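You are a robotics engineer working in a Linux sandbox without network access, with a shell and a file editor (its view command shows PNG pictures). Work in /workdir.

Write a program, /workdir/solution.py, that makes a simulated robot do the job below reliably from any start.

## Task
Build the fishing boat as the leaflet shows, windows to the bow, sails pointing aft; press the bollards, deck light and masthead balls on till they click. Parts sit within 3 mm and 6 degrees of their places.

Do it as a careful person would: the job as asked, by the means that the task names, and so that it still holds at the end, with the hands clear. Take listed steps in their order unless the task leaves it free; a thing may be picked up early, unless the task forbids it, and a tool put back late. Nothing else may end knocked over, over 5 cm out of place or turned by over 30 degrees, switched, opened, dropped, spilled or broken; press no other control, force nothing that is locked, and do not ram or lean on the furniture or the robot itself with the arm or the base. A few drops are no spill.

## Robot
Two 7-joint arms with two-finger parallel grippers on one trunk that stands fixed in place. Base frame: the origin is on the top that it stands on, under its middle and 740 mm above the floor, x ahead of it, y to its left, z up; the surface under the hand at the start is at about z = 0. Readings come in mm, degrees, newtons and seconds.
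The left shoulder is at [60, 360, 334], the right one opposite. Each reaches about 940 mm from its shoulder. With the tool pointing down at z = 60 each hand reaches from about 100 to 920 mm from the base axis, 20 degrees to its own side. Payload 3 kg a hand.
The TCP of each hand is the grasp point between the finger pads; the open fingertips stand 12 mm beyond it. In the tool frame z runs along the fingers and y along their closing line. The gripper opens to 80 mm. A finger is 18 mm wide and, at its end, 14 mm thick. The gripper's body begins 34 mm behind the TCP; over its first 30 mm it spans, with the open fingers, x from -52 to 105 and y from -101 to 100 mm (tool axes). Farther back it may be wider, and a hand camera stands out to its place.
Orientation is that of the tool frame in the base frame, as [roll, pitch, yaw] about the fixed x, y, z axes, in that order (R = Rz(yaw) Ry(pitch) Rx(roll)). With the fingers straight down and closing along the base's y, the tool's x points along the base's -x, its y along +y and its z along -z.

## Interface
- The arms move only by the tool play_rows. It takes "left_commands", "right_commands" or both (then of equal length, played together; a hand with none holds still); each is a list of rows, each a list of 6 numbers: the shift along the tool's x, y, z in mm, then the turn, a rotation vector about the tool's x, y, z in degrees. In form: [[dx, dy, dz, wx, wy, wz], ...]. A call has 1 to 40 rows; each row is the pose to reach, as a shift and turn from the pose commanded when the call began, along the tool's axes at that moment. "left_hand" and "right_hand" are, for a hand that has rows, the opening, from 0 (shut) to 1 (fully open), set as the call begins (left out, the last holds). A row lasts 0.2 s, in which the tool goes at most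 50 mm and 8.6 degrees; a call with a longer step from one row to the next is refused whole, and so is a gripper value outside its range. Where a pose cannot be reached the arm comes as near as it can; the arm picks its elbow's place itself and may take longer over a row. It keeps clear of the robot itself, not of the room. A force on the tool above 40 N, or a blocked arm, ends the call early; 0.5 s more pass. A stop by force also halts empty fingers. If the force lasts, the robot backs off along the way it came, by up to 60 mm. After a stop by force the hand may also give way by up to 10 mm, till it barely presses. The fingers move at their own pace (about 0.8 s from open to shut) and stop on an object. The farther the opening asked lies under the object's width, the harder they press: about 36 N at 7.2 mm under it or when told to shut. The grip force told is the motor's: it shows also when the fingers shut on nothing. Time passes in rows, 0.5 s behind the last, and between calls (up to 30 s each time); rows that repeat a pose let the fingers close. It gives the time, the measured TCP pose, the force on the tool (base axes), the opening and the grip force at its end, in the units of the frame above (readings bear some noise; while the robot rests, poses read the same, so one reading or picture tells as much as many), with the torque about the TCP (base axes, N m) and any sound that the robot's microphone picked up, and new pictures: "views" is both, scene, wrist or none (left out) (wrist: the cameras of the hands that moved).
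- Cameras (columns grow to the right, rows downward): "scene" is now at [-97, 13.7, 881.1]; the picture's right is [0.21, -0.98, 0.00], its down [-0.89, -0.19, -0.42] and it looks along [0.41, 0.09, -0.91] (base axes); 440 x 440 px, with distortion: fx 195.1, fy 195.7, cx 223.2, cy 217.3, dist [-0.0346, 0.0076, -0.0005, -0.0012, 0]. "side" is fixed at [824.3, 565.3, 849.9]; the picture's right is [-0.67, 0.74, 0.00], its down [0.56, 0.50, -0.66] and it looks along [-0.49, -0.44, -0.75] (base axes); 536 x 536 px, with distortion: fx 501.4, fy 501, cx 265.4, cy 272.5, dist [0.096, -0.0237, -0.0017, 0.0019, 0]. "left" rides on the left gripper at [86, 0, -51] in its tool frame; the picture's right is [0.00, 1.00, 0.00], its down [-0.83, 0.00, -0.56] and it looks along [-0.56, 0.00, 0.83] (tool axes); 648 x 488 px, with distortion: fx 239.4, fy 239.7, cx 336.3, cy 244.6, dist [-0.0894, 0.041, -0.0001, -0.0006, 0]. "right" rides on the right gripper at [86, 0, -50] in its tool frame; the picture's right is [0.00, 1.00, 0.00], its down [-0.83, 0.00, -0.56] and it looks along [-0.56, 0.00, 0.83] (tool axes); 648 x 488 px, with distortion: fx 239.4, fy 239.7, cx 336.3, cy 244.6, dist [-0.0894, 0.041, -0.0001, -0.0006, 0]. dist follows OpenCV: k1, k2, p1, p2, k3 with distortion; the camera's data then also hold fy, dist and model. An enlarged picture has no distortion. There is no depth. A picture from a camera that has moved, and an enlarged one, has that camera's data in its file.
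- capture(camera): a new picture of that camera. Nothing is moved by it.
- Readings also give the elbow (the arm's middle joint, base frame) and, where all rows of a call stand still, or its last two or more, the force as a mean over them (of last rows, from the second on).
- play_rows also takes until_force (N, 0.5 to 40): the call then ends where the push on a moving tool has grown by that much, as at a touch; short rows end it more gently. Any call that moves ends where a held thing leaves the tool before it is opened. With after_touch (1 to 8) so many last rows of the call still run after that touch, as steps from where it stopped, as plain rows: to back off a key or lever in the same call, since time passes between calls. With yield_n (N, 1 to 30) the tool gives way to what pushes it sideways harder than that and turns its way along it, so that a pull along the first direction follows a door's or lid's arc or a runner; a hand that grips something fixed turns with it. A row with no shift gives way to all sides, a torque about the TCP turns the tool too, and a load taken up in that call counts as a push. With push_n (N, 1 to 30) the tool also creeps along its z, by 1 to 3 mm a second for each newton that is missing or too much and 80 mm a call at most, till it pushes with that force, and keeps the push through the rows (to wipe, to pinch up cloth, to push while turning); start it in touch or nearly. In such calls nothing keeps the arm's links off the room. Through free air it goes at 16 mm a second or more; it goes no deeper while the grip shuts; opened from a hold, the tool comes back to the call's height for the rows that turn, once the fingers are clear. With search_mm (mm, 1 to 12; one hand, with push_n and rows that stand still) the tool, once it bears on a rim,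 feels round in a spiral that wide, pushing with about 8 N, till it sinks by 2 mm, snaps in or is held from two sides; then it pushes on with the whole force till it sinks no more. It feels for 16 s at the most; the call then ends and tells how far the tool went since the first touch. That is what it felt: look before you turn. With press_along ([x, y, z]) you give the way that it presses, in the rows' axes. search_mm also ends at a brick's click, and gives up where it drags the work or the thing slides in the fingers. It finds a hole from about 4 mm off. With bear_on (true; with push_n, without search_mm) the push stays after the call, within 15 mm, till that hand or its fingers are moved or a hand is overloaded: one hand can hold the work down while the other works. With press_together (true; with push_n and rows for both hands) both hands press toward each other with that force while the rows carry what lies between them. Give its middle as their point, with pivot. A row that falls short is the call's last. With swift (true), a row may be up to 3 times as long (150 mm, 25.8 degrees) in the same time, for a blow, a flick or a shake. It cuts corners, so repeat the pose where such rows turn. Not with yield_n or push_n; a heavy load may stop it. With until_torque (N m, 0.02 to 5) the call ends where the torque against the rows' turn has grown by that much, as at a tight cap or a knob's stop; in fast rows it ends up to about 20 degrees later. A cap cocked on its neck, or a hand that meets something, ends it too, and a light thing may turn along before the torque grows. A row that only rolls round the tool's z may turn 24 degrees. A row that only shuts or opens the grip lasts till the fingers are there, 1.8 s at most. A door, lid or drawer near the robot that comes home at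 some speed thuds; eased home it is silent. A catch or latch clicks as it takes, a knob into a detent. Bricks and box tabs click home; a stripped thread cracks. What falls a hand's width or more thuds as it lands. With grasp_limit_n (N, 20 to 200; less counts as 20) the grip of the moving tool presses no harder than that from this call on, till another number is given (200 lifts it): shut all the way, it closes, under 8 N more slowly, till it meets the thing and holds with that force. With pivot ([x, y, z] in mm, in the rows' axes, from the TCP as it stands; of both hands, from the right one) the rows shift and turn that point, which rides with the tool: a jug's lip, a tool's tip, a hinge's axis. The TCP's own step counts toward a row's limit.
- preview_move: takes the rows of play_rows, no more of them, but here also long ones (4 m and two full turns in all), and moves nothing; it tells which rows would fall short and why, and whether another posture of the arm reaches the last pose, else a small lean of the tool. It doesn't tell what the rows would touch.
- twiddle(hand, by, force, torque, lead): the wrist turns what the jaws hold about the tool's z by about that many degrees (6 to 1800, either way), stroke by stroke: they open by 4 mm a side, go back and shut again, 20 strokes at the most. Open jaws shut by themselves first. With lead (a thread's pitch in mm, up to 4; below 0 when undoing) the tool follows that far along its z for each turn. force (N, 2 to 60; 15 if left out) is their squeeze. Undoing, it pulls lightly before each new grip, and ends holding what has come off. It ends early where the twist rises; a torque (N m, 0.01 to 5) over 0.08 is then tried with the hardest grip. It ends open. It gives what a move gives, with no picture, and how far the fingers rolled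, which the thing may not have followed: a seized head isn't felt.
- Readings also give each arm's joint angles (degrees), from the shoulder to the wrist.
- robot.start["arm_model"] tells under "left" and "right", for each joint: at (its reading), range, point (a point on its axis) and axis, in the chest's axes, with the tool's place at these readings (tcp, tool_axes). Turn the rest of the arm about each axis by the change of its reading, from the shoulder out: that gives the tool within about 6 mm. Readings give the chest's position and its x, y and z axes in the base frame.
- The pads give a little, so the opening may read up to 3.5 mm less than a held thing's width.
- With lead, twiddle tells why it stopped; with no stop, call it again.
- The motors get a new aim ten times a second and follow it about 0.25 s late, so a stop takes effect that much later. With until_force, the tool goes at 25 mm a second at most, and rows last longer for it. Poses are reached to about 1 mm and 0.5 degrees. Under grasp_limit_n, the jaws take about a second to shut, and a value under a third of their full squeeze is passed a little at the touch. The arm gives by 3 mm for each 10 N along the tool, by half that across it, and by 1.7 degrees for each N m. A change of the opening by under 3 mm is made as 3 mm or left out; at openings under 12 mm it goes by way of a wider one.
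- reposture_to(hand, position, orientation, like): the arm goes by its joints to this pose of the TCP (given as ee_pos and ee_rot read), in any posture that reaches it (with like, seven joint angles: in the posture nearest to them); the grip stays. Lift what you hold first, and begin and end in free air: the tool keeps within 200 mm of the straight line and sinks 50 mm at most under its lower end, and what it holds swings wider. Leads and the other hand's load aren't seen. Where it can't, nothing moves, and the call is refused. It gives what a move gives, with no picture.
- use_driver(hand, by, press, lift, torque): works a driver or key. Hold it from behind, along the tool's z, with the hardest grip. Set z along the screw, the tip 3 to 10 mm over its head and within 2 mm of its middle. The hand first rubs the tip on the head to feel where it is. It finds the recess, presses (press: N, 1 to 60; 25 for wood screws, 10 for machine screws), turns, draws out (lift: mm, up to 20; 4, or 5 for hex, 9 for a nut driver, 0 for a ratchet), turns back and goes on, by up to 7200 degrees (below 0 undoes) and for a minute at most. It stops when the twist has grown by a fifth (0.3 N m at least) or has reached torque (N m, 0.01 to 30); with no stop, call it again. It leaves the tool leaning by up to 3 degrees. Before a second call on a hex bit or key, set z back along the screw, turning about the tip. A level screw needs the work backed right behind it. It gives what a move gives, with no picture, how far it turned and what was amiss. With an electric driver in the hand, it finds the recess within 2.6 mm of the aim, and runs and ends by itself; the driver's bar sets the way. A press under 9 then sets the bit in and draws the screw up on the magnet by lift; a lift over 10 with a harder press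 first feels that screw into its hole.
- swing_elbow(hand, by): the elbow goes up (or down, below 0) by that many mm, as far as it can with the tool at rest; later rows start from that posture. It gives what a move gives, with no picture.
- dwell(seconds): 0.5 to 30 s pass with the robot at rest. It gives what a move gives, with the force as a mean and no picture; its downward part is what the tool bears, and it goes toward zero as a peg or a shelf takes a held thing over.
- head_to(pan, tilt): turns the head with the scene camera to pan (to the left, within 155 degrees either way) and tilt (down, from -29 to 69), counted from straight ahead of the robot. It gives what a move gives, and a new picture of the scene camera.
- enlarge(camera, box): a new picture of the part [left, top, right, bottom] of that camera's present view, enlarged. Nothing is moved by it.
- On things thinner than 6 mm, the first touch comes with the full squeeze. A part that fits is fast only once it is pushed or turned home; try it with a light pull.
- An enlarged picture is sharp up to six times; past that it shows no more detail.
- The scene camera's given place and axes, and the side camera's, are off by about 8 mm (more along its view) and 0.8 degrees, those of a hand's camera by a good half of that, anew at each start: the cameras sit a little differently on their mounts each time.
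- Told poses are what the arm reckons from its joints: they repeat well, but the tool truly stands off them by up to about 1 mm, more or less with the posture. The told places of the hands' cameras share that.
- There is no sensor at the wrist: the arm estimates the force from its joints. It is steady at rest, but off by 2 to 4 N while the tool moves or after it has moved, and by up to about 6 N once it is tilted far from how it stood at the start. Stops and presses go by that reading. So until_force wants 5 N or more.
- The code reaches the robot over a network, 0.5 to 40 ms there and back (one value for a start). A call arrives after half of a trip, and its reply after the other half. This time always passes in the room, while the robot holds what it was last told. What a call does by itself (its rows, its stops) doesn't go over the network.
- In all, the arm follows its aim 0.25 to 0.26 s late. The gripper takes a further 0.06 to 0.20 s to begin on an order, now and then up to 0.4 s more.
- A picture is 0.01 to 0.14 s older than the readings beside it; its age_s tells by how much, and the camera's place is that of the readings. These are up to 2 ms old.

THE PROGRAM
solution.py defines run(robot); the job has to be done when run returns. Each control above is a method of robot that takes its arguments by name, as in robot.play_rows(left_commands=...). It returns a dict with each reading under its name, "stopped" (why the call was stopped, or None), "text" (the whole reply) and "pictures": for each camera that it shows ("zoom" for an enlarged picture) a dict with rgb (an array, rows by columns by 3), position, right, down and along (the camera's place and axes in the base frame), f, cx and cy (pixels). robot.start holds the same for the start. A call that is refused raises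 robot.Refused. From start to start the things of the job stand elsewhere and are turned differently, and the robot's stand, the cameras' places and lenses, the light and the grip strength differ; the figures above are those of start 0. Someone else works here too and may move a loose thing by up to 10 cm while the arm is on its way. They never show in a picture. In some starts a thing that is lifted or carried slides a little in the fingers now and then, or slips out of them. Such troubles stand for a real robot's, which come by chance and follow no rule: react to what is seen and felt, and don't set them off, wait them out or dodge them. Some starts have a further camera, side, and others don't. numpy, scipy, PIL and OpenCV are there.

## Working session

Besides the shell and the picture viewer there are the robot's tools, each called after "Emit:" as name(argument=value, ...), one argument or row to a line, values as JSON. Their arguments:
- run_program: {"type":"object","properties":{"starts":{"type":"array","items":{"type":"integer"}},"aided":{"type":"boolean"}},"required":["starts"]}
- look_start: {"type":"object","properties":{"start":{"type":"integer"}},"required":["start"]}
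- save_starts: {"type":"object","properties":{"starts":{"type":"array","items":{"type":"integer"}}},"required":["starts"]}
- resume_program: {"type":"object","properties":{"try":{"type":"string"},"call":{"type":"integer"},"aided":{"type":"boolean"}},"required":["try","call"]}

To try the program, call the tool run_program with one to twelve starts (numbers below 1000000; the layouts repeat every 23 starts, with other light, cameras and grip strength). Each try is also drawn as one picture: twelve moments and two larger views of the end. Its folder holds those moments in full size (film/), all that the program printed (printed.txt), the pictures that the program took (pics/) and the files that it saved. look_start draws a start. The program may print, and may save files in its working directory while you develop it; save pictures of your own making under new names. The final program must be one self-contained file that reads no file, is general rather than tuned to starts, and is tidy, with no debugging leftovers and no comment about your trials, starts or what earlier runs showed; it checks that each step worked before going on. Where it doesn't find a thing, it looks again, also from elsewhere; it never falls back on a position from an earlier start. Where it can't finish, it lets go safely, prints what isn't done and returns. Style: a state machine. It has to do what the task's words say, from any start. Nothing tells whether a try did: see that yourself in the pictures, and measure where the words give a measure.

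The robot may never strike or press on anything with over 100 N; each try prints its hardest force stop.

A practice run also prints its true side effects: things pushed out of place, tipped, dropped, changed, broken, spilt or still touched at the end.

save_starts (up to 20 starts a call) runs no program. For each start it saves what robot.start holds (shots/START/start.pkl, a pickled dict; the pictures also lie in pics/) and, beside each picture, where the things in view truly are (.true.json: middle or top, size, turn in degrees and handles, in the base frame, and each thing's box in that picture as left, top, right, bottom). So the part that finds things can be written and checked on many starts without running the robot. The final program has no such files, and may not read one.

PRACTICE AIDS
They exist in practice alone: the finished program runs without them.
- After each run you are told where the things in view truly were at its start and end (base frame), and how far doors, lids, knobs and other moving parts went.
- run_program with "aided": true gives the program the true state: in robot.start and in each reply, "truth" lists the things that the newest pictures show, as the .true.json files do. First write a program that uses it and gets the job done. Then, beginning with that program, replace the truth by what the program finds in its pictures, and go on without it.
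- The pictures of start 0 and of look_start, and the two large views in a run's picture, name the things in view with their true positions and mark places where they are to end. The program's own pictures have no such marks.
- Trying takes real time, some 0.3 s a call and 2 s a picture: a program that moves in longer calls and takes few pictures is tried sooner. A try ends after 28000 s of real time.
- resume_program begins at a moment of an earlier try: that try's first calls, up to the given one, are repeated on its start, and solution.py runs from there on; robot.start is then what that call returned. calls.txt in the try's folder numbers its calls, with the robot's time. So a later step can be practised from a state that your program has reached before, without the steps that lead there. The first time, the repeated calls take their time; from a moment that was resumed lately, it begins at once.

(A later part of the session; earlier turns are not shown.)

View /workdir/v/a.png

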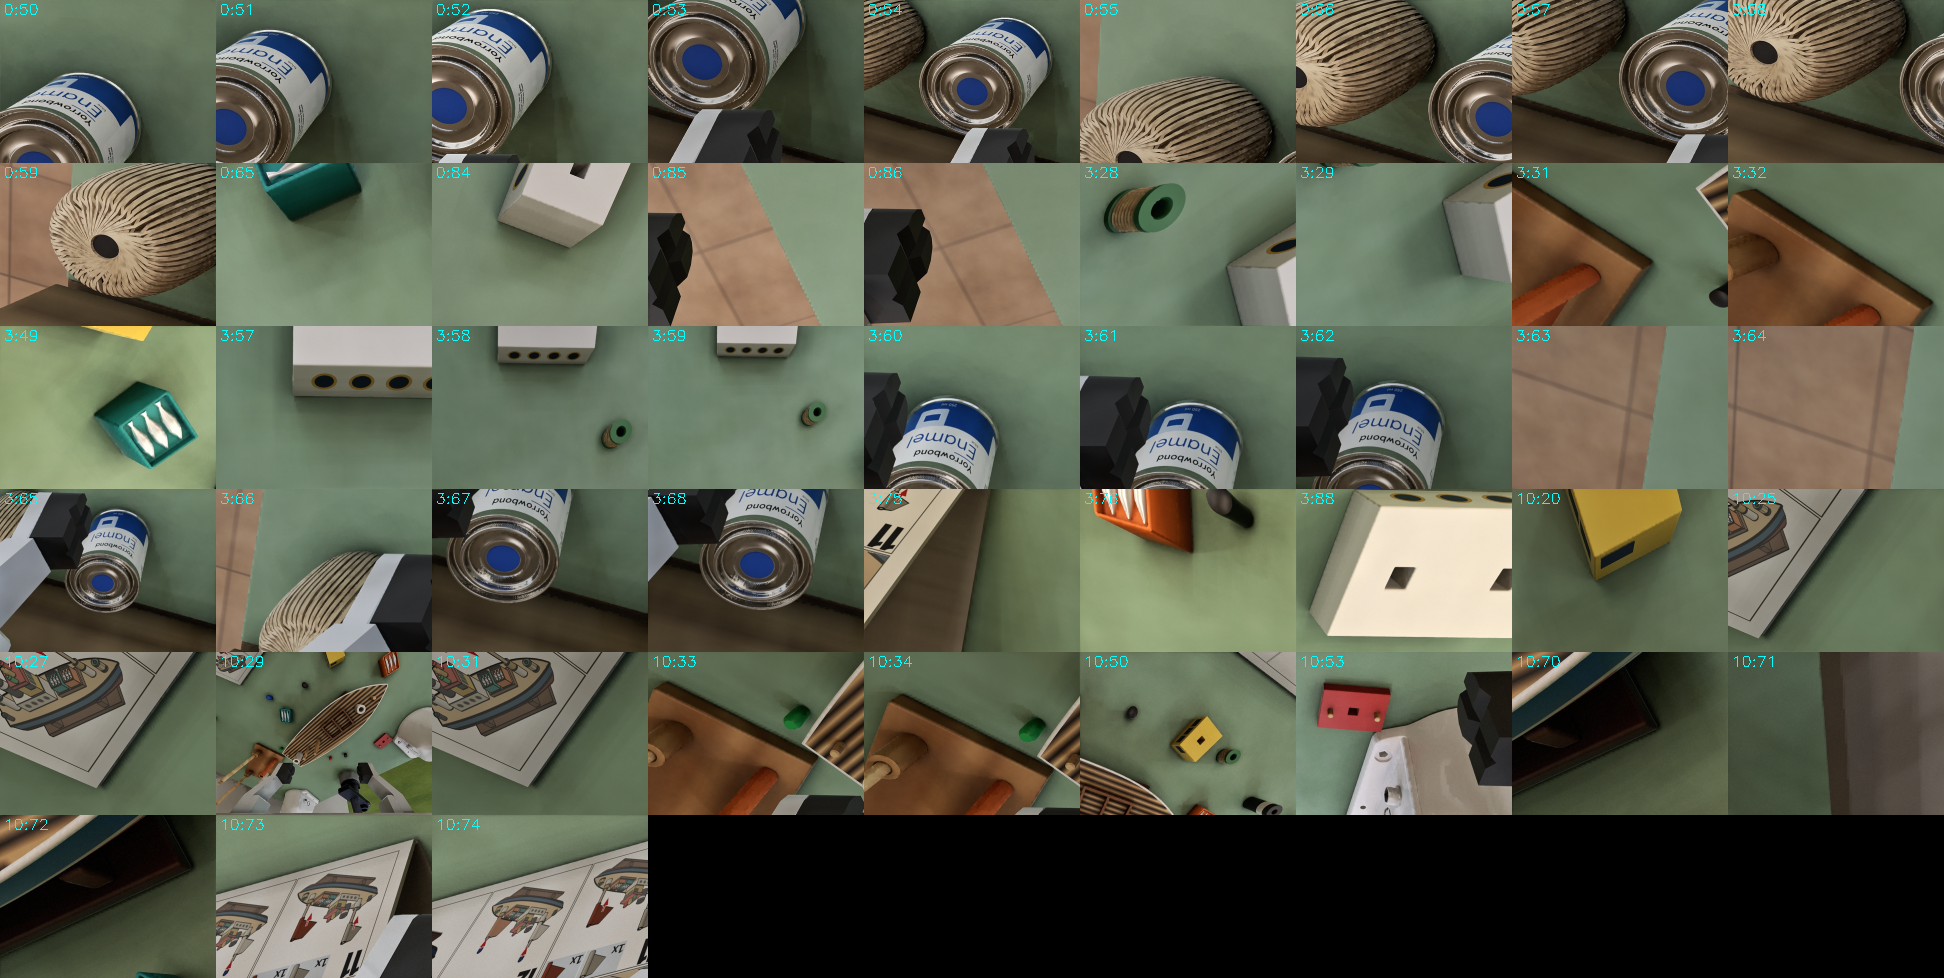

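```bash
cd /workdir && python3 - <<'E'
p='src/i_scout.py'; s=open(p).read()
a=s.index("    def spots(self"); b=s.index("    def wide(self")
s=s[:a]+'''    def spots(self, view):
        """Patches of a part's size that are neither table nor anything known, the largest first: (point, radius)."""
        foreign = ~view.mask("table")[::2, ::2]
        where = np.argwhere(foreign)
        points = view.ground(2.0 * where[:, ::-1])
        rays = points - view.eye
        asked = (np.linalg.norm(rays[:, :2], axis=1) < -1.6 * rays[:, 2]) & self.world.on_table(points, 8)
        asked[asked] = view.shows(points[asked], self.world.screens(), 3.5)
        foreign[tuple(where.T)] = asked
        labels, count = ndimage.label(ndimage.binary_dilation(foreign))
        found = []
        for label in range(1, count + 1):
            pixels = 2.0 * np.argwhere(foreign & (labels == label))[:, ::-1]
            points = view.ground(pixels, 12.0)
            point = (points.min(0) + points.max(0)) / 2
            pixel = 2 * (point - view.eye) @ view.pose[:3, 2] / view.focal[0]
            breadth = pixel + 4 * np.sqrt(abs(np.linalg.eigvalsh(np.cov(points[:, :2].T, bias=True))[0]))
            radius = np.linalg.norm(points - point, axis=1).max()
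            if len(points) * pixel ** 2 > 45 and breadth > 7 and radius < 95 and view.within(pixels, 6).all():
                found.append((point, radius))
        return sorted(found, key=lambda spot: -spot[1])

    def identify(self, hand, point, radius):
        """Looks closely at a spot, and notes the part that lies there; tells whether there was one."""
        view = hand.look(point, max(1.2 * radius + 12, 32))
        view.screens = self.world.screens([*self.loose(hand), *self.world.clutter])
        around = point + grid(span(radius + 2, 1), span(radius + 2, 1), [0.0])
        around = around[view.shows(around, self.world.screens(self.world.clutter))]
        sightings = [examine(view, kind, point, 6 + max(0.4 * kind.shape.radius, radius - 0.7 * kind.shape.radius),
                             kind in self.tumbled)
                     for kind in dict.fromkeys(part.kind for part in self.loose(hand))
                     if view.sample(view.mask(kind.colours[0]), around).sum() > 25]
        best = max(sightings, key=lambda sighting: sighting.score, default=None)
        if best is None or not best.credible or ringed(view, best) < 0.6:
            return False

        def doubt(part):
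            """It is the part known to lie there, else a missing one, else the nearest, which has been moved."""
            return 12 if part.pose is None else gap(part.pose, best.pose)

        part = min((part for part in self.loose(hand) if part.kind is best.kind), key=doubt)
        if doubt(part) < 140:
            part.put(best.pose)
        return doubt(part) < 140

'''+s[b:]
a=s.index("        for point, radius in self.spots(view):"); b=s.index("def calibrate(")
s=s[:a]+'''        tried = list(self.strangers)
        spots = self.spots(view)
        while spots:
            point, radius = spots.pop(0)
            if all(np.linalg.norm(point - other) + abs(radius - size) > 8 + size / 4 for other, size in tried):
                tried.append((point, radius))
                if not self.identify(hand, point, radius):
                    self.strangers.append((point, radius))
                elif radius > 20:
                    spots = self.spots(view)
        shown = self.note_bare(view)
        self.searched[shown] |= self.bare[shown]
        return True


'''+s[b:]
s=s.replace('SPOT_COLOURS = ("red", "orange", "gold", "moss", "teal", "blue", "white", "black", "wood")\n','')
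s=s.replace('''        pose, _ = search(view, thing.shape, [thing.pose @ frame(yaw=yaw) for yaw in span(2, 1)],''','''        before = refine([view], thing.shape, thing.pose, np.zeros(6), (2,))[1]
        pose, _ = search(view, thing.shape, [thing.pose @ frame(yaw=yaw) for yaw in span(2, 1)],''')
s=s.replace('''        if share > 0.45:
            thing.put(pose)
        return share > 0.3''','''        if share > max(0.45, before + 0.1):
            thing.put(pose)
        return max(share, before) > 0.3''')
a=s.index("    def next_target"); b=s.index("    def map_clutter")
s=s[:a]+'''    def next_target(self, hints):
        """The point of the table that is most worth a look, or None once all of it has been searched.

        hints: (point, how far round it a missing part may well be).
        """
        world = self.world
        left = np.flatnonzero(~self.searched & world.on_table(self.cells, 20) & (self.cells[:, 0] > 0))
        left = left[~screened(4000 * UP, self.cells[left], world.screens(world.fixtures[-1:]), 8)]
        if not len(left):
            return None
        worth = np.zeros(len(self.cells))
        for point, reach in hints:
            worth[left] += reach ** -2 / (1 + (np.linalg.norm(self.cells[left] - point * [1, 1, 0], axis=1) / reach) ** 4)
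        worth *= np.where(self.bare, 1, 5)
        worth = ndimage.gaussian_filter(worth.reshape(len(self.axes[0]), -1), 7).ravel()
        target = self.cells[left[worth[left].argmax()]]
        self.searched |= np.linalg.norm(self.cells - target, axis=1) < 45
        return target

'''+s[b:]
open(p,'w').write(s)

p='src/h_hand.py'; s=open(p).read()
s=s.replace('''        if np.abs(posture - self.world.postures[self.arm]).max() < 1:
            return
''','''        if np.abs(posture - self.world.postures[self.arm]).max() < 5 and gap(self.pose, self.arm.tool(posture)) < 2:
            return
''')
open(p,'w').write(s)

p='src/d_kit.py'; s=open(p).read()
s=s.replace('''    racked: tuple = None            # where on the rack it is kept, for those that are
    early: float = 0.0              # how far above its seat it may be let go, to slide down by itself
''','''    racked: tuple = None            # where on the rack it is kept, for those that are
    on: str = None                  # the part that it is set on, if that is not the hull
    early: tuple = (0,)             # how far above its seat it may be let go, to slide down by itself
''')
s=s.replace("(SQUARE_POST, 20.5, 128), 7)",'(SQUARE_POST, 20.5, 128), 7, on="cabin roof")').replace("(SQUARE_POST, -20.5, 128), 7)",'(SQUARE_POST, -20.5, 128), 7, on="cabin roof")')
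s=s.replace("117, early=72)",'117, on="fore mast", early=(0, 15, 30, 45, 60, 75))')
s=s.replace("101, (75, -35, RACK_TOP))",'101, (75, -35, RACK_TOP), "fore mast")')
s=s.replace("(-40, -35, RACK_TOP), early=4)",'(-40, -35, RACK_TOP), "aft mast", (0, 3, 6, 10))')
s=s.replace("(FORE_MAST, 0, 192), 10)",'(FORE_MAST, 0, 192), 10, on="fore mast")').replace("(AFT_MAST, 0, 192), 10)",'(AFT_MAST, 0, 192), 10, on="aft mast")')
open(p,'w').write(s)

p='src/g_plan.py'; s=open(p).read()
s=s.replace('''def moved(poses''','''def aligned(kind, pose, like):
    """The pose, turned about its own z as near to `like` as leaves the part looking the same."""
    turn = inverse(pose) @ like
    yaw = math.degrees(math.atan2(turn[1, 0] - turn[0, 1], turn[0, 0] + turn[1, 1]))
    return pose @ frame(yaw=kind.period * round(yaw / kind.period) if kind.period else yaw)


def moved(poses''')
s=s.replace('''    pose: np.ndarray
    posture: np.ndarray
''','''    pose: np.ndarray
    posture: np.ndarray
''')
open(p,'w').write(s)
E
cat > src/j_builder.py <<'E'

# ---------------------------------------------------------------- the job

MID_LOOK = 35.0         # an empty hand takes a second look this far from its grip
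LAST_LOOK = 3.0         # a held part gets a last look this high over its peg
PRESS = 30.0            # N, for parts that click
MISHAPS = 8             # allowed for one part


class State(enum.Enum):
    LOOK_ROUND = enum.auto()
    CALIBRATE = enum.auto()
    SEARCH = enum.auto()
    PLAN = enum.auto()
    APPROACH = enum.auto()
    TAKE = enum.auto()
    CARRY = enum.auto()
    SET_ON = enum.auto()
    PRESS = enum.auto()
    LET_GO = enum.auto()
    CHECK = enum.auto()
    RECOVER = enum.auto()
    FINISH = enum.auto()
    DONE = enum.auto()


class Builder:
    """The state machine. Each state is a method that returns the next state."""

    def __init__(self, robot):
        self.world = World(robot.start)
        self.hands = {arm: Hand(robot, self.world, arm) for arm in self.world.arms}
        self.planner = Planner(self.world)
        self.scout = Scout(robot, self.world)
        self.scout.measure_table(self.scout.head_view(robot.start["pictures"]["scene"]), 250)
        self.uncalibrated = list(self.hands.values())
        self.todo = list(STEPS)
        self.mishaps = 0
        self.overview = None        # the head's picture of the table
        self.transfer = None        # the plan for the part in work
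        self.hand = None            # the hand that carries it out
        self.views = []             # close views of the part before it is gripped
        self.seat = None            # where the part is to end, as last measured

    def run(self, state=State.LOOK_ROUND):
        while state is not State.DONE:
            try:
                state = getattr(self, state.name.lower())()
            except Blocked as trouble:
                print(trouble)
                state = State.RECOVER

    @property
    def step(self):
        return self.todo[0]

    @property
    def part(self):
        return self.world.parts[self.step]

    def park(self, hand, posture=None):
        for rest in self.planner.rests(hand.arm) if posture is None else [posture]:
            if self.world.arm_room(hand.arm, rest, hand.arm.spheres, [hand.load])[0] > 0:
                return hand.travel(rest)
        raise Blocked(f"no place to park the {hand.name} arm")

    def go_and_look(self, point, distance, hands=None, **how):
        """Brings a hand's camera to where it sees the point; returns that hand, or None if neither gets there."""
        options = []
        for hand in hands or self.hands.values():
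            idle = self.planner.rests(self.world.other(hand.arm))[0]
            reach = self.planner.viewpoint(hand.arm, point, distance, idle=idle, **how)
            if reach:
                options.append((reach.cost + self.planner.parking(hand.arm, idle), hand, reach, idle))
        if not options:
            return None
        _, hand, reach, idle = min(options, key=lambda option: option[0])
        self.park(self.hands[self.world.other(hand.arm)], idle)
        hand.travel(reach.posture)
        return hand

    def look_round(self):
        """With the arms out of the way, the head finds the hull, the rack and the leaflet."""
        for hand in self.hands.values():
            self.park(hand)
        self.overview = self.scout.head_zoom()
        if not self.scout.find_furniture(self.overview):
            raise Blocked("the hull, the rack or the leaflet is not to be seen")
        self.scout.measure_table(self.overview, 250)
        self.world.unknown = min(self.world.unknown, 110.0)
        return State.CALIBRATE if self.uncalibrated else State.SEARCH

    def calibrate(self):
        """One hand learns how its camera sits, from three views of the hull."""
        hand, hull = self.uncalibrated[0], self.world.hull.pose
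        middle = carry(hull, DECK * UP)
        hull_views, finger_views = [], []
        for side in ((-1, 0), (0.4, -hand.arm.side), (0.4, hand.arm.side)):
            if self.go_and_look(middle, 240, [hand], slants=(20, 10), side=side, skip=[self.world.hull]):
                hull_views.append(self.scout.wide(hand))
                finger_views.append(hand.look(hand.pose[:3, 3], 62))
        hull = calibrate(hand, hull, hull_views, finger_views) if len(hull_views) > 1 else None
        if hull is None:
            raise Blocked(f"the {hand.name} camera's pictures of the hull don't agree")
        if len(self.uncalibrated) == len(self.hands):
            self.scout.realign(self.overview, hull)
        self.uncalibrated.remove(hand)
        self.scout.scan(hand)
        if self.uncalibrated:
            return State.CALIBRATE
        self.scout.note_bare(self.overview)
        return State.SEARCH

    def search(self):
        """Looks at one more piece of the table, till every part has been found."""
        if all(part.pose is not None for part in self.world.parts.values()):
            if self.world.unknown:
                self.scout.map_clutter()
            return State.PLAN
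        hints = [(point, 25.0) for point, radius in self.scout.spots(self.overview) if radius < 65]
        target = self.scout.next_target([*hints, (self.world.hull.pose[:3, 3], 300.0)])
        if target is None:
            raise Blocked("a part is nowhere to be seen")
        hand = self.go_and_look(target, 350)
        if hand and not self.scout.scan(hand):
            return State.LOOK_ROUND
        return State.SEARCH

    def targets(self):
        """Where the part may be let go: (cost, pose, height of the way down)."""
        seat = self.world.hull.pose @ frame(self.step.seat)
        return [(early / 12, shifted(seat, early * UP), self.step.slide + HOVER - early) for early in self.step.early]

    def lift(self):
        """How far straight up the part has to go before it is free."""
        return min(self.part.shape.high[2] + 5, 75.0) if self.part.parent is self.world.rack else 35.0

    def plan(self):
        if not self.todo:
            return State.FINISH
        self.transfer = self.planner.transfer(self.part, self.lift(), self.targets())
        if self.transfer is None:
            raise Blocked(f"no way to bring the {self.step.name} to its place")
        self.hand = self.hands[self.transfer.pick.arm]
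        return State.APPROACH

    def approach(self):
        """Goes to where the part is expected, and makes sure that it still lies there."""
        hand, part, transfer = self.hand, self.part, self.transfer
        planned = transfer.pick.pose @ inverse(transfer.grip)
        self.park(self.hands[self.world.other(hand.arm)], transfer.idle)
        hand.travel(transfer.pick.posture)
        if not self.scout.scan(hand):
            return State.LOOK_ROUND
        if part.pose is not None and gap(part.pose, planned) > 15:
            return State.PLAN
        view = part.pose is not None and self.scout.find_again(hand, part)
        if not view:
            return State.SEARCH
        found = aligned(part.kind, part.pose, planned)
        tool = (found @ transfer.grip)[None]
        cost = self.planner.hand_costs(hand.arm, tool, [-APPROACH * tool[:, :3, 2]], transfer.width + PICK_PLAY, [part])
        if gap(found, planned) > 6 or np.linalg.norm(spin_of(inverse(planned) @ found)) > 8 or np.isinf(cost[0]):
            return State.PLAN
        part.put(found, part.parent)
        self.views = [view]
        return State.TAKE

    def take(self):
        """Goes round the part in two stages, measuring it at each, then grips and lifts it."""
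        hand, part, transfer = self.hand, self.part, self.transfer
        pose = part.pose
        for back, guard in ((MID_LOOK, {}), (0.0, {"until_force": 10})):
            goal = pose @ transfer.grip @ frame([0, 0, -back])
            if not hand.glide(goal, 12 if back else 5, transfer.width + PICK_PLAY, **guard):
                raise Blocked(f"the fingers didn't get round the {self.step.name}")
            self.views.append(self.scout.close_view(hand, part))
            pose, share = self.scout.triangulate(self.views, part, pose)
            if share < 0.3:
                raise Blocked(f"the {self.step.name} is not where it was")
        if not hand.grasp(part, pose, transfer.width):
            raise Blocked(f"the grip missed the {self.step.name}")
        guard = {"until_force": 12} if self.step.racked else {}
        if not hand.glide(shifted(hand.pose, self.lift() * UP), 10, **guard):
            raise Blocked(f"the {self.step.name} didn't come free")
        return State.CARRY

    def carry(self):
        """Brings the held part over its seat, and measures both."""
        hand = self.hand
        hand.travel(self.transfer.place.posture)
        wide = self.scout.wide(hand)
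        if self.scout.track(wide, self.world.hull) is False:
            return State.LOOK_ROUND
        self.seat = self.scout.measure_seat(hand, self.step, wide)
        return State.SET_ON

    def seated_tool(self, height):
        """The tool's pose with the held part that high over its seat."""
        return shifted(aligned(self.part.kind, self.seat, self.part.pose), height * UP) @ self.hand.grip

    def height(self):
        """How high the held part is over its seat."""
        return self.part.pose[2, 3] - self.seat[2, 3]

    def set_on(self):
        """Lowers the part on to its peg, feeling for resistance."""
        hand, step = self.hand, self.step
        for _ in range(3):
            hand.glide(self.seated_tool(step.slide + LAST_LOOK), 8)
            self.scout.measure_grip(hand, self.scout.close_view(hand, self.part))
            if gap(hand.pose, self.seated_tool(self.height())) < 0.35:
                break
        early = step.early[self.transfer.place.index // len(likenesses(step.kind))]
        for height, pace in ((step.slide - 5, 1.5), (early + 0.6, 4)):
            hand.glide(self.seated_tool(height), pace, until_force=7)
            if self.height() > height + 1.5 and not (step.kind.clicks and self.height() < step.slide - 2.5):
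                raise Blocked(f"the {step.name} sticks {self.height():.1f} mm above its seat")
        return State.PRESS if step.kind.clicks else State.LET_GO

    def press(self):
        hand = self.hand
        hand.play([[0.0] * 6] * 8, push_n=PRESS, press_along=(-hand.pose[2, :3]).tolist())
        return State.LET_GO

    def let_go(self):
        hand = self.hand
        hand.release(self.transfer.width + RELEASE_PLAY)
        self.part.put(aligned(self.part.kind, self.seat, self.world.hull.pose), self.world.hull)
        hand.glide(hand.pose @ frame([0, 0, -APPROACH]), 14)
        return State.CHECK

    def check(self):
        """Looks whether the part sits in its place."""
        self.scout.measure_fitted(self.hand, self.step)
        self.todo.pop(0)
        self.mishaps = 0
        return State.PLAN

    def recover(self):
        return State.DONE

    def finish(self):
        for hand in self.hands.values():
            self.park(hand)
        return State.DONE


def run(robot):
    Builder(robot).run()
E
python3 - <<'E'
p='/workdir/src/i_scout.py'; s=open(p).read()
s=s.replace('''

def calibrate(''','''
    def close_view(self, hand, part, margin=8.0):
        """An enlarged picture of a part, with everything else as screens."""
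        view = hand.look(carry(part.pose, part.shape.middle), 0.85 * part.shape.radius + margin)
        view.screens = self.world.screens([part, *self.world.clutter])
        return view

    def find_again(self, hand, part):
        """Measures a part from close by; returns the view, or None, forgetting its place, if it isn't there."""
        view = self.close_view(hand, part, 16)
        if part.parent is None:
            sighting = examine(view, part.kind, carry(part.pose, part.shape.middle), 12, part.kind in self.tumbled)
            pose, found = sighting.pose, sighting.credible
        else:
            turns_ = [part.pose @ frame(yaw=yaw) for yaw in span(24 if part.kind.period else 0, 3)]
            pose, _ = search(view, part.shape, turns_, grid(span(4, 0.5), span(4, 0.5), [0.0]))
            pose, share = refine([view], part.shape, pose, (1, 1, 0.3, 1, 1, 3 if part.kind.period else 0))
            found = share > 0.35
        if not found:
            part.local = part.parent = None
            return None
        part.put(pose, part.parent)
        return view

    @staticmethod
    def triangulate(views, part, pose):
        """A part's pose, height included, from views at several distances; and the share of edges that agree."""
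        turn = 3 if part.kind.period or lean_of(pose) > 45 else 0
        lean = 0.05 if part.parent is None else 1.0
        pose, _ = refine(views, part.shape, pose, (1.5, 1.5, 1, lean, lean, turn), (8, 5, 3, 2, 2), part.shape.middle)
        return pose, refine(views[-1:], part.shape, pose, np.zeros(6), (2,))[1]

    def measure_grip(self, hand, view):
        """Fits the held part to a picture, since it may have slid in the fingers."""
        part = hand.load
        view.screens = []
        before = inverse(hand.grip)
        x, share = fit([(view, part.shape)], lambda y: [inverse(view.pose) @ view.tool @ nudge(y) @ before],
                       (0.3, 0.5, 0.15, 0.5, 1.5, 0.5 if part.kind.period else 0.01))
        hand.grip = inverse(nudge(x) @ before)
        hand.stand(view.tool)
        return x, share

    def measure_seat(self, hand, step, wide):
        """The pose in which the held part will sit, from the hull or from the part that is to carry it."""
        world, part = self.world, hand.load
        top = carry(world.hull.pose, np.add(step.seat, step.slide * UP))
        middle = carry(part.pose, part.shape.middle)
        view = hand.look((top + middle) / 2, np.linalg.norm(top - middle) / 2 + 0.7 * part.shape.radius + 10)
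        self.measure_grip(hand, view)
        wide.screens = view.screens = world.screens([world.hull])
        hull, _ = refine([wide], HULL.shape, world.hull.pose, (2, 2, 1, 0.1, 0.1, 1), (3, 2, 2), step.seat)
        hull, _ = refine([view], HULL.shape, hull, (0.3, 0.3, 0, 0, 0, 0), (4, 3, 2))
        world.hull.put(hull)
        if step.on is None:
            return hull @ frame(step.seat)
        below = next(other for other in STEPS if other.name == step.on)
        carrier = world.parts[below]
        wide.screens = view.screens = world.screens([carrier])
        spread = (0.5, 0.5, 0.3, 0.1, 0.1, 2) if carrier.kind.period else (0.2, 0.2, 0.1, 0.7, 0.7, 0)
        carrier.put(refine([wide, view], carrier.shape, carrier.pose, spread)[0], world.hull)
        return carrier.pose @ frame(np.subtract(step.seat, below.seat))

    def measure_fitted(self, hand, step):
        """Fits a part that sits on the boat to a picture; returns how much of its edges and colours agree."""
        part = self.world.parts[step]
        view = self.close_view(hand, part, 14)
        view.screens = [(shape, pose) for shape, pose in view.screens]
        turns_ = [part.pose @ frame(yaw=yaw) for yaw in span(12 if part.kind.period == 360 else 0, 3)]
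        pose, _ = search(view, part.shape, turns_, grid([0.0], [0.0], np.arange(-1, 9, 0.5)))
        pose, share = refine([view], part.shape, pose, (0.3, 0.3, 2, 0.5, 0.5, 3 if part.kind.period else 0))
        part.put(pose, self.world.hull)
        return share


def calibrate(''')
open(p,'w').write(s)

p='/workdir/src/h_hand.py'; s=open(p).read()
a=s.index("    def set_opening"); b=s.index("    def look(")
s=s[:a]+'''    def grasp(self, part, pose, width):
        """Shuts the fingers on a part that lies at that pose; tells whether they hold something of its width."""
        held = inverse(self.pose) @ pose
        self.play([[0.0] * 6], 0)
        if not -4 < self.opening - width < 3:
            return False
        across = held[1, :3].round() if part.kind.period else np.cross([0, 0, 1], np.cross(held[1, :3], [0, 0, 1]))
        square = Rotation.align_vectors([0, 1, 0], held[:3, :3] @ across)[0].as_matrix()
        middle = carry(held, [0, 0, np.clip(inverse(held)[2, 3], *part.kind.grippable)])
        held = frame(middle * [1, 0, 1], rotation=square) @ frame(-middle) @ held
        self.load, self.grip = part, inverse(held)
        self.stand(self.pose)
        return True

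    def release(self, opening):
        self.load = None
        self.play([[0.0] * 6], opening)

'''+s[b:]
open(p,'w').write(s)

p='/workdir/src/g_plan.py'; s=open(p).read()
s=s.replace('''    def hand_costs(''','''    def parking(self, arm, idle):
        """What it costs to bring the other arm into the posture `idle`."""
        return np.abs(idle - self.world.postures[self.world.other(arm)]).max() / 100

    def hand_costs(''')
s=s.replace('''                    spare = (best.cost if best else np.inf) - cost - 2 * choice
                    if choice >= len(rests) or spare < 1.5:
                        continue
''','''                    if choice >= len(rests):
                        continue
                    base = cost + 2 * choice + self.parking(arm, rests[choice])
                    spare = (best.cost if best else np.inf) - base
                    if spare < 1.5:
                        continue
''')
s=s.replace('''                        best = Transfer(cost + 2 * choice + pick.cost + place.cost, grip, width, pick, place,
                                        rests[choice])''','''                        best = Transfer(base + pick.cost + place.cost, grip, width, pick, place, rests[choice])''')
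open(p,'w').write(s)

p='/workdir/dev/tail.py'; s=open(p).read()
s=s.replace("f'{p} r{rad:.0f} '+('STRANGER' if s.strangers and s.strangers[-1] is p else ''))","f'{p} r{rad:.0f} '+('' if r else 'STRANGER'))")
s=s.replace("strangers=L(b.scout.strangers)","strangers=[(L(p),float(r)) for p,r in b.scout.strangers]").replace("[np.array(p) for p in d['strangers']]","[(np.array(p),r) for p,r in d['strangers']]")
s=s.replace("def snapshot(b):",'''def tr(r):
    if r is None: return 'NONE'
    g=r.grip; return f'{r.pick.arm.name} cost {r.cost:.1f} (pick {r.pick.cost:.1f} place {r.place.cost:.1f}) w{r.width} grip {g[:3,3]} tilt {slant(g):.0f} slant {slant(r.pick.pose):.0f}/{slant(r.place.pose):.0f} q {np.round(r.pick.posture)} -> {np.round(r.place.posture)} z {r.place.pose[2,3]:.0f} idle {r.idle[0]:.0f}'
spy(Planner,'transfer',lambda r,*a,**k:tr(r))
_tri=Scout.triangulate
def _t(views,part,pose):
    r=_tri(views,part,pose); say('  triangulate:',len(views),pp(r[0]),'share %.2f'%r[1],'in tool',np.round((inverse(views[-1].tool)@r[0])[:3,3],2).tolist()); return r
Scout.triangulate=staticmethod(_t)
spy(Scout,'find_again',lambda r,s,h,p:pp(p.pose))
spy(Scout,'measure_grip',lambda r,s,h,v:f'{np.round(r[0],2).tolist()} share {r[1]:.2f} part in tool {np.round(inverse(h.grip)[:3,3],2).tolist()} part {pp(h.load.pose)}')
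spy(Scout,'measure_seat',lambda r,s,*a:f'{pp(r)} hull {pp(s.world.hull.pose)}')
spy(Scout,'measure_fitted',lambda r,s,h,st:f'{r} off {np.round(s.world.parts[st].local[:3,3]-st.seat,2).tolist()} {np.round(spin_of(s.world.parts[st].local),1).tolist()}')
def snapshot(b):''')
open(p,'w').write(s)
E
cd /workdir && echo "OPT['stop']=lambda name,step:name=='plan'" > dev/opt.py && python3 build.py dev/tail.py dev/opt.py && cd dev && python3 dry.py 0 | tail -22
```

```text
[19]   identify: [ 540.2 -183.1   12. ] r32  0.4s
[20]   examine: deck light (401.07 -94.15 8.00 | yaw 3.2 lean 90.0) cover 0.89 share 0.84 0.1s
[20]   examine: mast collar (411.57 -90.55 -0.00 | yaw 0.0 lean 0.0) cover 0.73 share 0.61 0.0s
[20]   ringed: 0.98 0.0s
[20]   identify: [411.1 -92.5  12. ] r12  0.3s
[21]   examine: fore masthead ball (374.54 128.55 -0.00 | yaw -0.0 lean 0.0) cover 0.85 share 0.99 0.0s
[21]   ringed: 0.98 0.0s
[21]   identify: [374.8 127.1  12. ] r9  0.1s
[22]   examine: winch drum (485.90 60.83 -0.00 | yaw 0.0 lean 0.0) cover 0.59 share 0.70 0.0s
[22]   examine: port bollard (484.64 61.59 0.00 | yaw -0.0 lean 0.0) cover 0.25 share 0.71 0.0s
[22]   ringed: 0.98 0.0s
[22]   identify: [489.6  62.9  12. ] r4  0.1s
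[22] == calibrate winch drum t=0
[22]   find_route: right 1 legs to [  0. -45.   0. 105.   0. 120. -45.] tcp [ 274. -360.  672.] 0.0s
[24]   find_route: left 1 legs to [ 55. -12.   0. 149.   6.  50.  31.] tcp [281.  24. 225.] 0.0s
[28]   find_route: left 1 legs to [ 60. -13.  -3. 149.  -8.  50. -37.] tcp [286.  28. 225.] 0.0s
[31]   find_route: left 1 legs to [  55.  -17.    1.  157.    2.   32. -185.] tcp [288.  18. 225.] 0.0s
[34]   calibrate: left None corr [0.0, 0.0, 0.0] [0.0, 0.0, 0.0] mount [88.71, -1.4, -51.35] 0.5s
[34] BLOCKED the left camera's pictures of the hull don't agree
the left camera's pictures of the hull don't agree
[34] == recover winch drum t=0
[34] END sim 0 real 4 cpu 6
```

```bash
cd /workdir && ls -la . src dev && wc -l src/* && cat src/head.py src/a_geometry.py src/b_shapes.py
```

```text
.:
total 152
drwxr-xr-x 10 agent agent   4096 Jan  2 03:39 .
drwxr-xr-x 22 root  root    4096 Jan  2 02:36 ..
drwxr-xr-x  3 agent agent   4096 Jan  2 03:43 bak
-rw-r--r--  1 agent agent    275 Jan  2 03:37 build.py
drwxr-xr-x  2 agent agent   4096 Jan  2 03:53 dev
-rw-r--r--  1 agent agent    643 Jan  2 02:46 mont.py
drwxr-xr-x  2 agent agent   4096 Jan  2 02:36 pics
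drwxr-xr-x 11 agent agent   4096 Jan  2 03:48 runs
drwxr-xr-x 28 agent agent   4096 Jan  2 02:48 shots
-rw-r--r--  1 agent agent 105842 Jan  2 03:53 solution.py
drwxr-xr-x  2 agent agent   4096 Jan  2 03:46 src
drwxr-xr-x  3 agent agent   4096 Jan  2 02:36 start0
drwxr-xr-x  2 agent agent   4096 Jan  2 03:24 v

dev:
total 1192
drwxr-xr-x  2 agent agent   4096 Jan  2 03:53 .
drwxr-xr-x 10 agent agent   4096 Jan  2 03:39 ..
-rw-r--r--  1 agent agent 105799 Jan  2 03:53 _all.py
-rw-r--r--  1 agent agent   2146 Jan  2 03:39 c1.py
-rw-r--r--  1 agent agent   1486 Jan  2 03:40 c2.py
-rw-r--r--  1 agent agent    544 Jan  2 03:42 c3.py
-rw-r--r--  1 agent agent   2273 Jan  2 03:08 cal0.py
-rw-r--r--  1 agent agent    176 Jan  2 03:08 cal0_right.npy
-rw-r--r--  1 agent agent 963834 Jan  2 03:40 col.pkl
-rw-r--r--  1 agent agent    835 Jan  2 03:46 dry.py
-rw-r--r--  1 agent agent   1060 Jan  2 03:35 g_fing.py
-rw-r--r--  1 agent agent   1383 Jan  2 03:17 g_hull.py
-rw-r--r--  1 agent agent   1292 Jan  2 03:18 g_out.py
-rw-r--r--  1 agent agent   2835 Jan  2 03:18 g_parts.py
-rw-r--r--  1 agent agent   2022 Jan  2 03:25 g_parts2.py
-rw-r--r--  1 agent agent   2392 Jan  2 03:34 geo.py
-rw-r--r--  1 agent agent   1418 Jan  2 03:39 lib.py
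-rw-r--r--  1 agent agent   1088 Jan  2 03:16 off.py
-rw-r--r--  1 agent agent     42 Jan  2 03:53 opt.py
-rw-r--r--  1 agent agent   2160 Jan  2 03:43 p1.py
-rw-r--r--  1 agent agent   1979 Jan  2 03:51 replay.py
-rw-r--r--  1 agent agent   2136 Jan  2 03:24 t1.py
-rw-r--r--  1 agent agent   1307 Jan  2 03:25 t2.py
-rw-r--r--  1 agent agent    896 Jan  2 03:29 t3.py
-rw-r--r--  1 agent agent   2626 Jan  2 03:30 t4.py
-rw-r--r--  1 agent agent    631 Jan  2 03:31 t5.py
-rw-r--r--  1 agent agent   1020 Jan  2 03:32 t6.py
-rw-r--r--  1 agent agent    331 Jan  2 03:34 t7.py
-rw-r--r--  1 agent agent    675 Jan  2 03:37 t8.py
-rw-r--r--  1 agent agent    652 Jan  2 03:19 t_table.py
-rw-r--r--  1 agent agent   7444 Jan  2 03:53 tail.py
-rw-r--r--  1 agent agent   1170 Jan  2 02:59 x1.py
-rw-r--r--  1 agent agent   1747 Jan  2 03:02 x2.py
-rw-r--r--  1 agent agent   2043 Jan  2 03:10 x3.py
-rw-r--r--  1 agent agent   2691 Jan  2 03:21 x4.py
-rw-r--r--  1 agent agent   4721 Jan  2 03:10 x_lib.py

src:
total 132
drwxr-xr-x  2 agent agent  4096 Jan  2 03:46 .
drwxr-xr-x 10 agent agent  4096 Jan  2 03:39 ..
-rw-r--r--  1 agent agent  2112 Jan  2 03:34 a_geometry.py
-rw-r--r--  1 agent agent  7088 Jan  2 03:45 b_shapes.py
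-rw-r--r--  1 agent agent 12719 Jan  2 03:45 c_vision.py
-rw-r--r--  1 agent agent  8529 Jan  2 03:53 d_kit.py
-rw-r--r--  1 agent agent  8403 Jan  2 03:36 e_arm.py
-rw-r--r--  1 agent agent  8849 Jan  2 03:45 f_world.py
-rw-r--r--  1 agent agent 10793 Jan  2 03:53 g_plan.py
-rw-r--r--  1 agent agent  6198 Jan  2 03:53 h_hand.py
-rw-r--r--  1 agent agent   770 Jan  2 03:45 head.py
-rw-r--r--  1 agent agent 21796 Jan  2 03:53 i_scout.py
-rw-r--r--  1 agent agent 11089 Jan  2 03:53 j_builder.py
   74 src/a_geometry.py
  147 src/b_shapes.py
  246 src/c_vision.py
  146 src/d_kit.py
  158 src/e_arm.py
  176 src/f_world.py
  212 src/g_plan.py
  126 src/h_hand.py
   21 src/head.py
  407 src/i_scout.py
  250 src/j_builder.py
 1963 total
"""Builds the toy fishing boat with two arms.

Every part is a small solid model. The hand cameras find the parts by colour, and measure them by fitting the
models' edges to the pictures. A planner picks hand, grip and postures that keep clear of everything seen. A state
machine (Builder) takes the parts in the leaflet's order and checks each one before it goes on.
Units: mm, degrees, newtons. Poses are 4x4 matrices in the robot's base frame.
"""

import enum
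import functools
import itertools
import math
from dataclasses import dataclass, field

import cv2
import numpy as np
from scipy import ndimage
from scipy.optimize import least_squares
from scipy.sparse.csgraph import dijkstra
from scipy.spatial import cKDTree
from scipy.spatial.transform import Rotation
# ---------------------------------------------------------------- geometry

UP = np.array([0.0, 0.0, 1.0])


def frame(xyz=(0, 0, 0), yaw=0.0, rotation=None):
    """A 4x4 pose from a position and a yaw in degrees, or a rotation matrix."""
    pose = np.eye(4)
    c, s = math.cos(math.radians(yaw)), math.sin(math.radians(yaw))
    pose[:3, :3] = [[c, -s, 0], [s, c, 0], [0, 0, 1]] if rotation is None else rotation
    pose[:3, 3] = xyz
    return pose


def spin(degrees):
    """The rotation matrix of a rotation vector."""
    return Rotation.from_rotvec(degrees, degrees=True).as_matrix()


def spin_of(rotation):
    """The rotation vector of a rotation matrix or pose."""
    return Rotation.from_matrix(rotation[:3, :3]).as_rotvec(degrees=True)


def nudge(six):
    """The pose made of a shift and a rotation vector."""
    return frame(six[:3], rotation=spin(six[3:6]))


def shifted(pose, by):
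    """The pose moved along the base axes."""
    return frame(by) @ pose


def inverse(pose):
    return frame(-pose[:3, 3] @ pose[:3, :3], rotation=pose[:3, :3].T)


def carry(pose, points):
    """Points taken from a pose's own axes into its parent's."""
    return np.asarray(points, float) @ pose[:3, :3].T + pose[:3, 3]


def unit(vectors):
    vectors = np.asarray(vectors, float)
    return vectors / np.maximum(np.linalg.norm(vectors, axis=-1, keepdims=True), 1e-9)


def wrap(degrees, period=360.0):
    return (degrees + period / 2) % period - period / 2


def yaw_of(pose):
    return math.degrees(math.atan2(pose[1, 0], pose[0, 0]))


def lean_of(pose):
    """The angle between a pose's z axis and the vertical."""
    return math.degrees(math.acos(np.clip(pose[2, 2], -1, 1)))


def gap(a, b):
    """The distance between the origins of two poses."""
    return float(np.linalg.norm(a[:3, 3] - b[:3, 3]))


def grid(*axes):
    return np.stack(np.meshgrid(*axes, indexing="ij"), -1).reshape(-1, len(axes))


def span(reach, step):
    """Values from -reach to reach that include zero."""
    count = int(math.ceil(reach / step - 1e-9))
    return np.arange(-count, count + 1) * float(step)

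# ---------------------------------------------------------------- solid models


def circle(radius, z, x=0.0, y=0.0, count=32):
    angle = np.arange(count) * 2 * math.pi / count
    return np.c_[x + radius * np.cos(angle), y + radius * np.sin(angle), np.full(count, float(z))]


def rectangle(length, width, z, x=0.0, y=0.0):
    return np.array([[x + a * length / 2, y + b * width / 2, z] for a, b in ((1, 1), (-1, 1), (-1, -1), (1, -1))])


def lathe(profile, x=0.0, y=0.0):
    """A convex solid of revolution, as a stack of rings, from (radius, z) pairs."""
    return np.array([circle(radius, z, x, y) for radius, z in profile])


def block(length, width, bottom, top, x=0.0, y=0.0):
    return np.array([rectangle(length, width, bottom, x, y), rectangle(length, width, top, x, y)])


def prism(polygon, bottom, top):
    """An upright solid over a convex polygon of (x, y) corners."""
    return np.array([[[x, y, z] for x, y in polygon] for z in (bottom, top)], float)


def plate(polygon, near, far):
    """A solid between two values of y, over a convex polygon of (x, z) corners."""
    return prism(polygon, near, far)[..., [0, 2, 1]]


class Shape:
    """Convex solids, each a stack of rings, and closed lines (marks) drawn on them.

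    Cameras look for the edges of the solids and for the marks; `plain` solids only hide things and take up room.
    """

    def __init__(self, solids=(), marks=(), plain=(), step=1.0, grain=2.5):
        self.solids = [*solids, *plain]
        self.grain = grain
        self.corners = np.concatenate([rings.reshape(-1, 3) for rings in self.solids])
        self.low, self.high = self.corners.min(0), self.corners.max(0)
        self.middle, self.radius = (self.low + self.high) / 2, np.linalg.norm(self.high - self.low) / 2
        self.planes = []
        edges = [self._add_solid(rings) for rings in self.solids][:len(solids)]
        edges += [(line, np.roll(line, -1, 0), 0 * line, 0 * line) for line in marks]
        if edges:
            start, end, face_a, face_b = (np.concatenate(column) for column in zip(*edges))
            count = self.samples(np.linalg.norm(end - start, axis=1), step)
            edge = np.repeat(np.arange(len(start)), count)
            along = np.concatenate([(np.arange(n) + 0.5) / n for n in count])
            self.points = start[edge] + along[:, None] * (end - start)[edge]
            self.tangents = unit(end - start)[edge]
            self.face_a, self.face_b = face_a[edge], face_b[edge]
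            self.crease = np.sum(self.face_a * self.face_b, 1) < math.cos(math.radians(40))

    @staticmethod
    def samples(lengths, step):
        return np.maximum(1, np.round(lengths / step)).astype(int)

    def _add_solid(self, rings):
        """Notes the solid's bounding planes; returns its edges, with the normals of the two faces at each."""
        ahead = np.roll(rings, -1, 1)
        middle = rings.mean((0, 1))
        sides = unit(np.cross(ahead[1:] - rings[:-1], rings[1:] - ahead[:-1]))
        sides *= np.sign(np.sum(sides * (rings[1:] - middle), -1, keepdims=True))
        cap = unit(np.cross(rings[0] - rings[0].mean(0), ahead[0] - rings[0].mean(0)).sum(0))
        cap = np.tile(cap * np.sign(cap @ (rings[-1, 0] - rings[0, 0])), (1, rings.shape[1], 1))
        normals = np.concatenate([sides.reshape(-1, 3), -cap[0, :1], cap[0, :1]])
        corners = rings.reshape(-1, 3)
        radius = np.linalg.norm(corners - middle, axis=1).max()
        self.planes.append((normals, (corners @ normals.T).max(0), middle, radius))
        faces = np.concatenate([-cap, sides, cap])
        pairs = ((rings, rings[:-1]), (ahead, rings[1:]), (faces[:-1], np.roll(sides, 1, 1)), (faces[1:], sides))
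        return [np.concatenate([a.reshape(-1, 3), b.reshape(-1, 3)]) for a, b in pairs]

    def outline(self, eye):
        """Indices of the edge points that are a rim or a crease from this eye (in the shape's axes)."""
        rays = eye - self.points
        a, b = np.sum(rays * self.face_a, 1), np.sum(rays * self.face_b, 1)
        return np.flatnonzero((a * b < 0) | (self.crease & (a >= 0) & (b >= 0)))

    def hides(self, eye, points, margin=-0.15):
        """Which points lie behind or inside the shape, grown by the margin."""
        hidden = np.zeros(len(points), bool)
        rays = eye - points
        directions = unit(rays)
        for normals, offsets, middle, radius in self.planes:
            along = directions @ (eye - middle)
            near = np.flatnonzero((np.sum((eye - middle) ** 2) - along ** 2 < (radius + abs(margin)) ** 2) & ~hidden)
            if len(near):
                rate = rays[near] @ normals.T
                rate[np.abs(rate) < 1e-9] = 1e-9
                reach = (offsets + margin - points[near] @ normals.T) / rate
                enters = np.where(rate < 0, reach, 0).max(1).clip(0)
                hidden[near] = enters < np.where(rate > 0, reach, 1).min(1)
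        return hidden

    def surface(self, spacing):
        """Points about that far apart on all faces."""
        found = []
        for rings in self.solids:
            ends = [np.tile(ring.mean(0), (1, len(ring), 1)) for ring in rings[[0, -1]]]
            stack = np.concatenate([ends[0], rings, ends[1]])
            for a, b in itertools.pairwise(stack):
                strips = np.linspace(a, b, 2 + int(np.linalg.norm(a - b, axis=1).max() / spacing))
                ahead = np.roll(strips, -1, 1)
                found.append(np.linspace(strips, ahead, 2 + int(np.abs(strips - ahead).max() / spacing)).reshape(-1, 3))
        found = np.concatenate(found)
        return found[np.unique(np.round(found / (0.7 * spacing)), axis=0, return_index=True)[1]]

    def _tree(self):
        return cKDTree(self.surface(self.grain))

    def distance(self, points, reach):
        """From each point to the surface; infinite where that is beyond the point's reach."""
        out = np.full(len(points), np.inf)
        near = np.sum(np.maximum(np.abs(points - self.middle) - (self.high - self.middle), 0) ** 2, 1) < reach ** 2
        if near.any():
            out[near] = self._tree.query(points[near], distance_upper_bound=reach[near].max())[0]
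        return out


@dataclass
class Beads:
    """Spheres that stand in for an arm where it hides things."""

    centres: np.ndarray
    radii: np.ndarray

    def hides(self, eye, points, margin=0.0):
        to, radii = self.centres - eye, self.radii + 2 + margin
        outside = np.linalg.norm(to, axis=1) > radii
        to, radii = to[outside], radii[outside]
        along = np.clip(unit(points - eye) @ to.T, 0, np.linalg.norm(points - eye, axis=1)[:, None])
        return np.any(np.sum(to ** 2, 1) - along ** 2 < radii ** 2, 1)


def screened(eye, points, screens, margin=0.0):
    """Which points the screens, given as (shape, pose), hide from the eye."""
    hidden = np.zeros(len(points), bool)
    for shape, pose in screens:
        into = inverse(pose)
        hidden[~hidden] = shape.hides(carry(into, eye), carry(into, points[~hidden]), margin)
    return hidden
```

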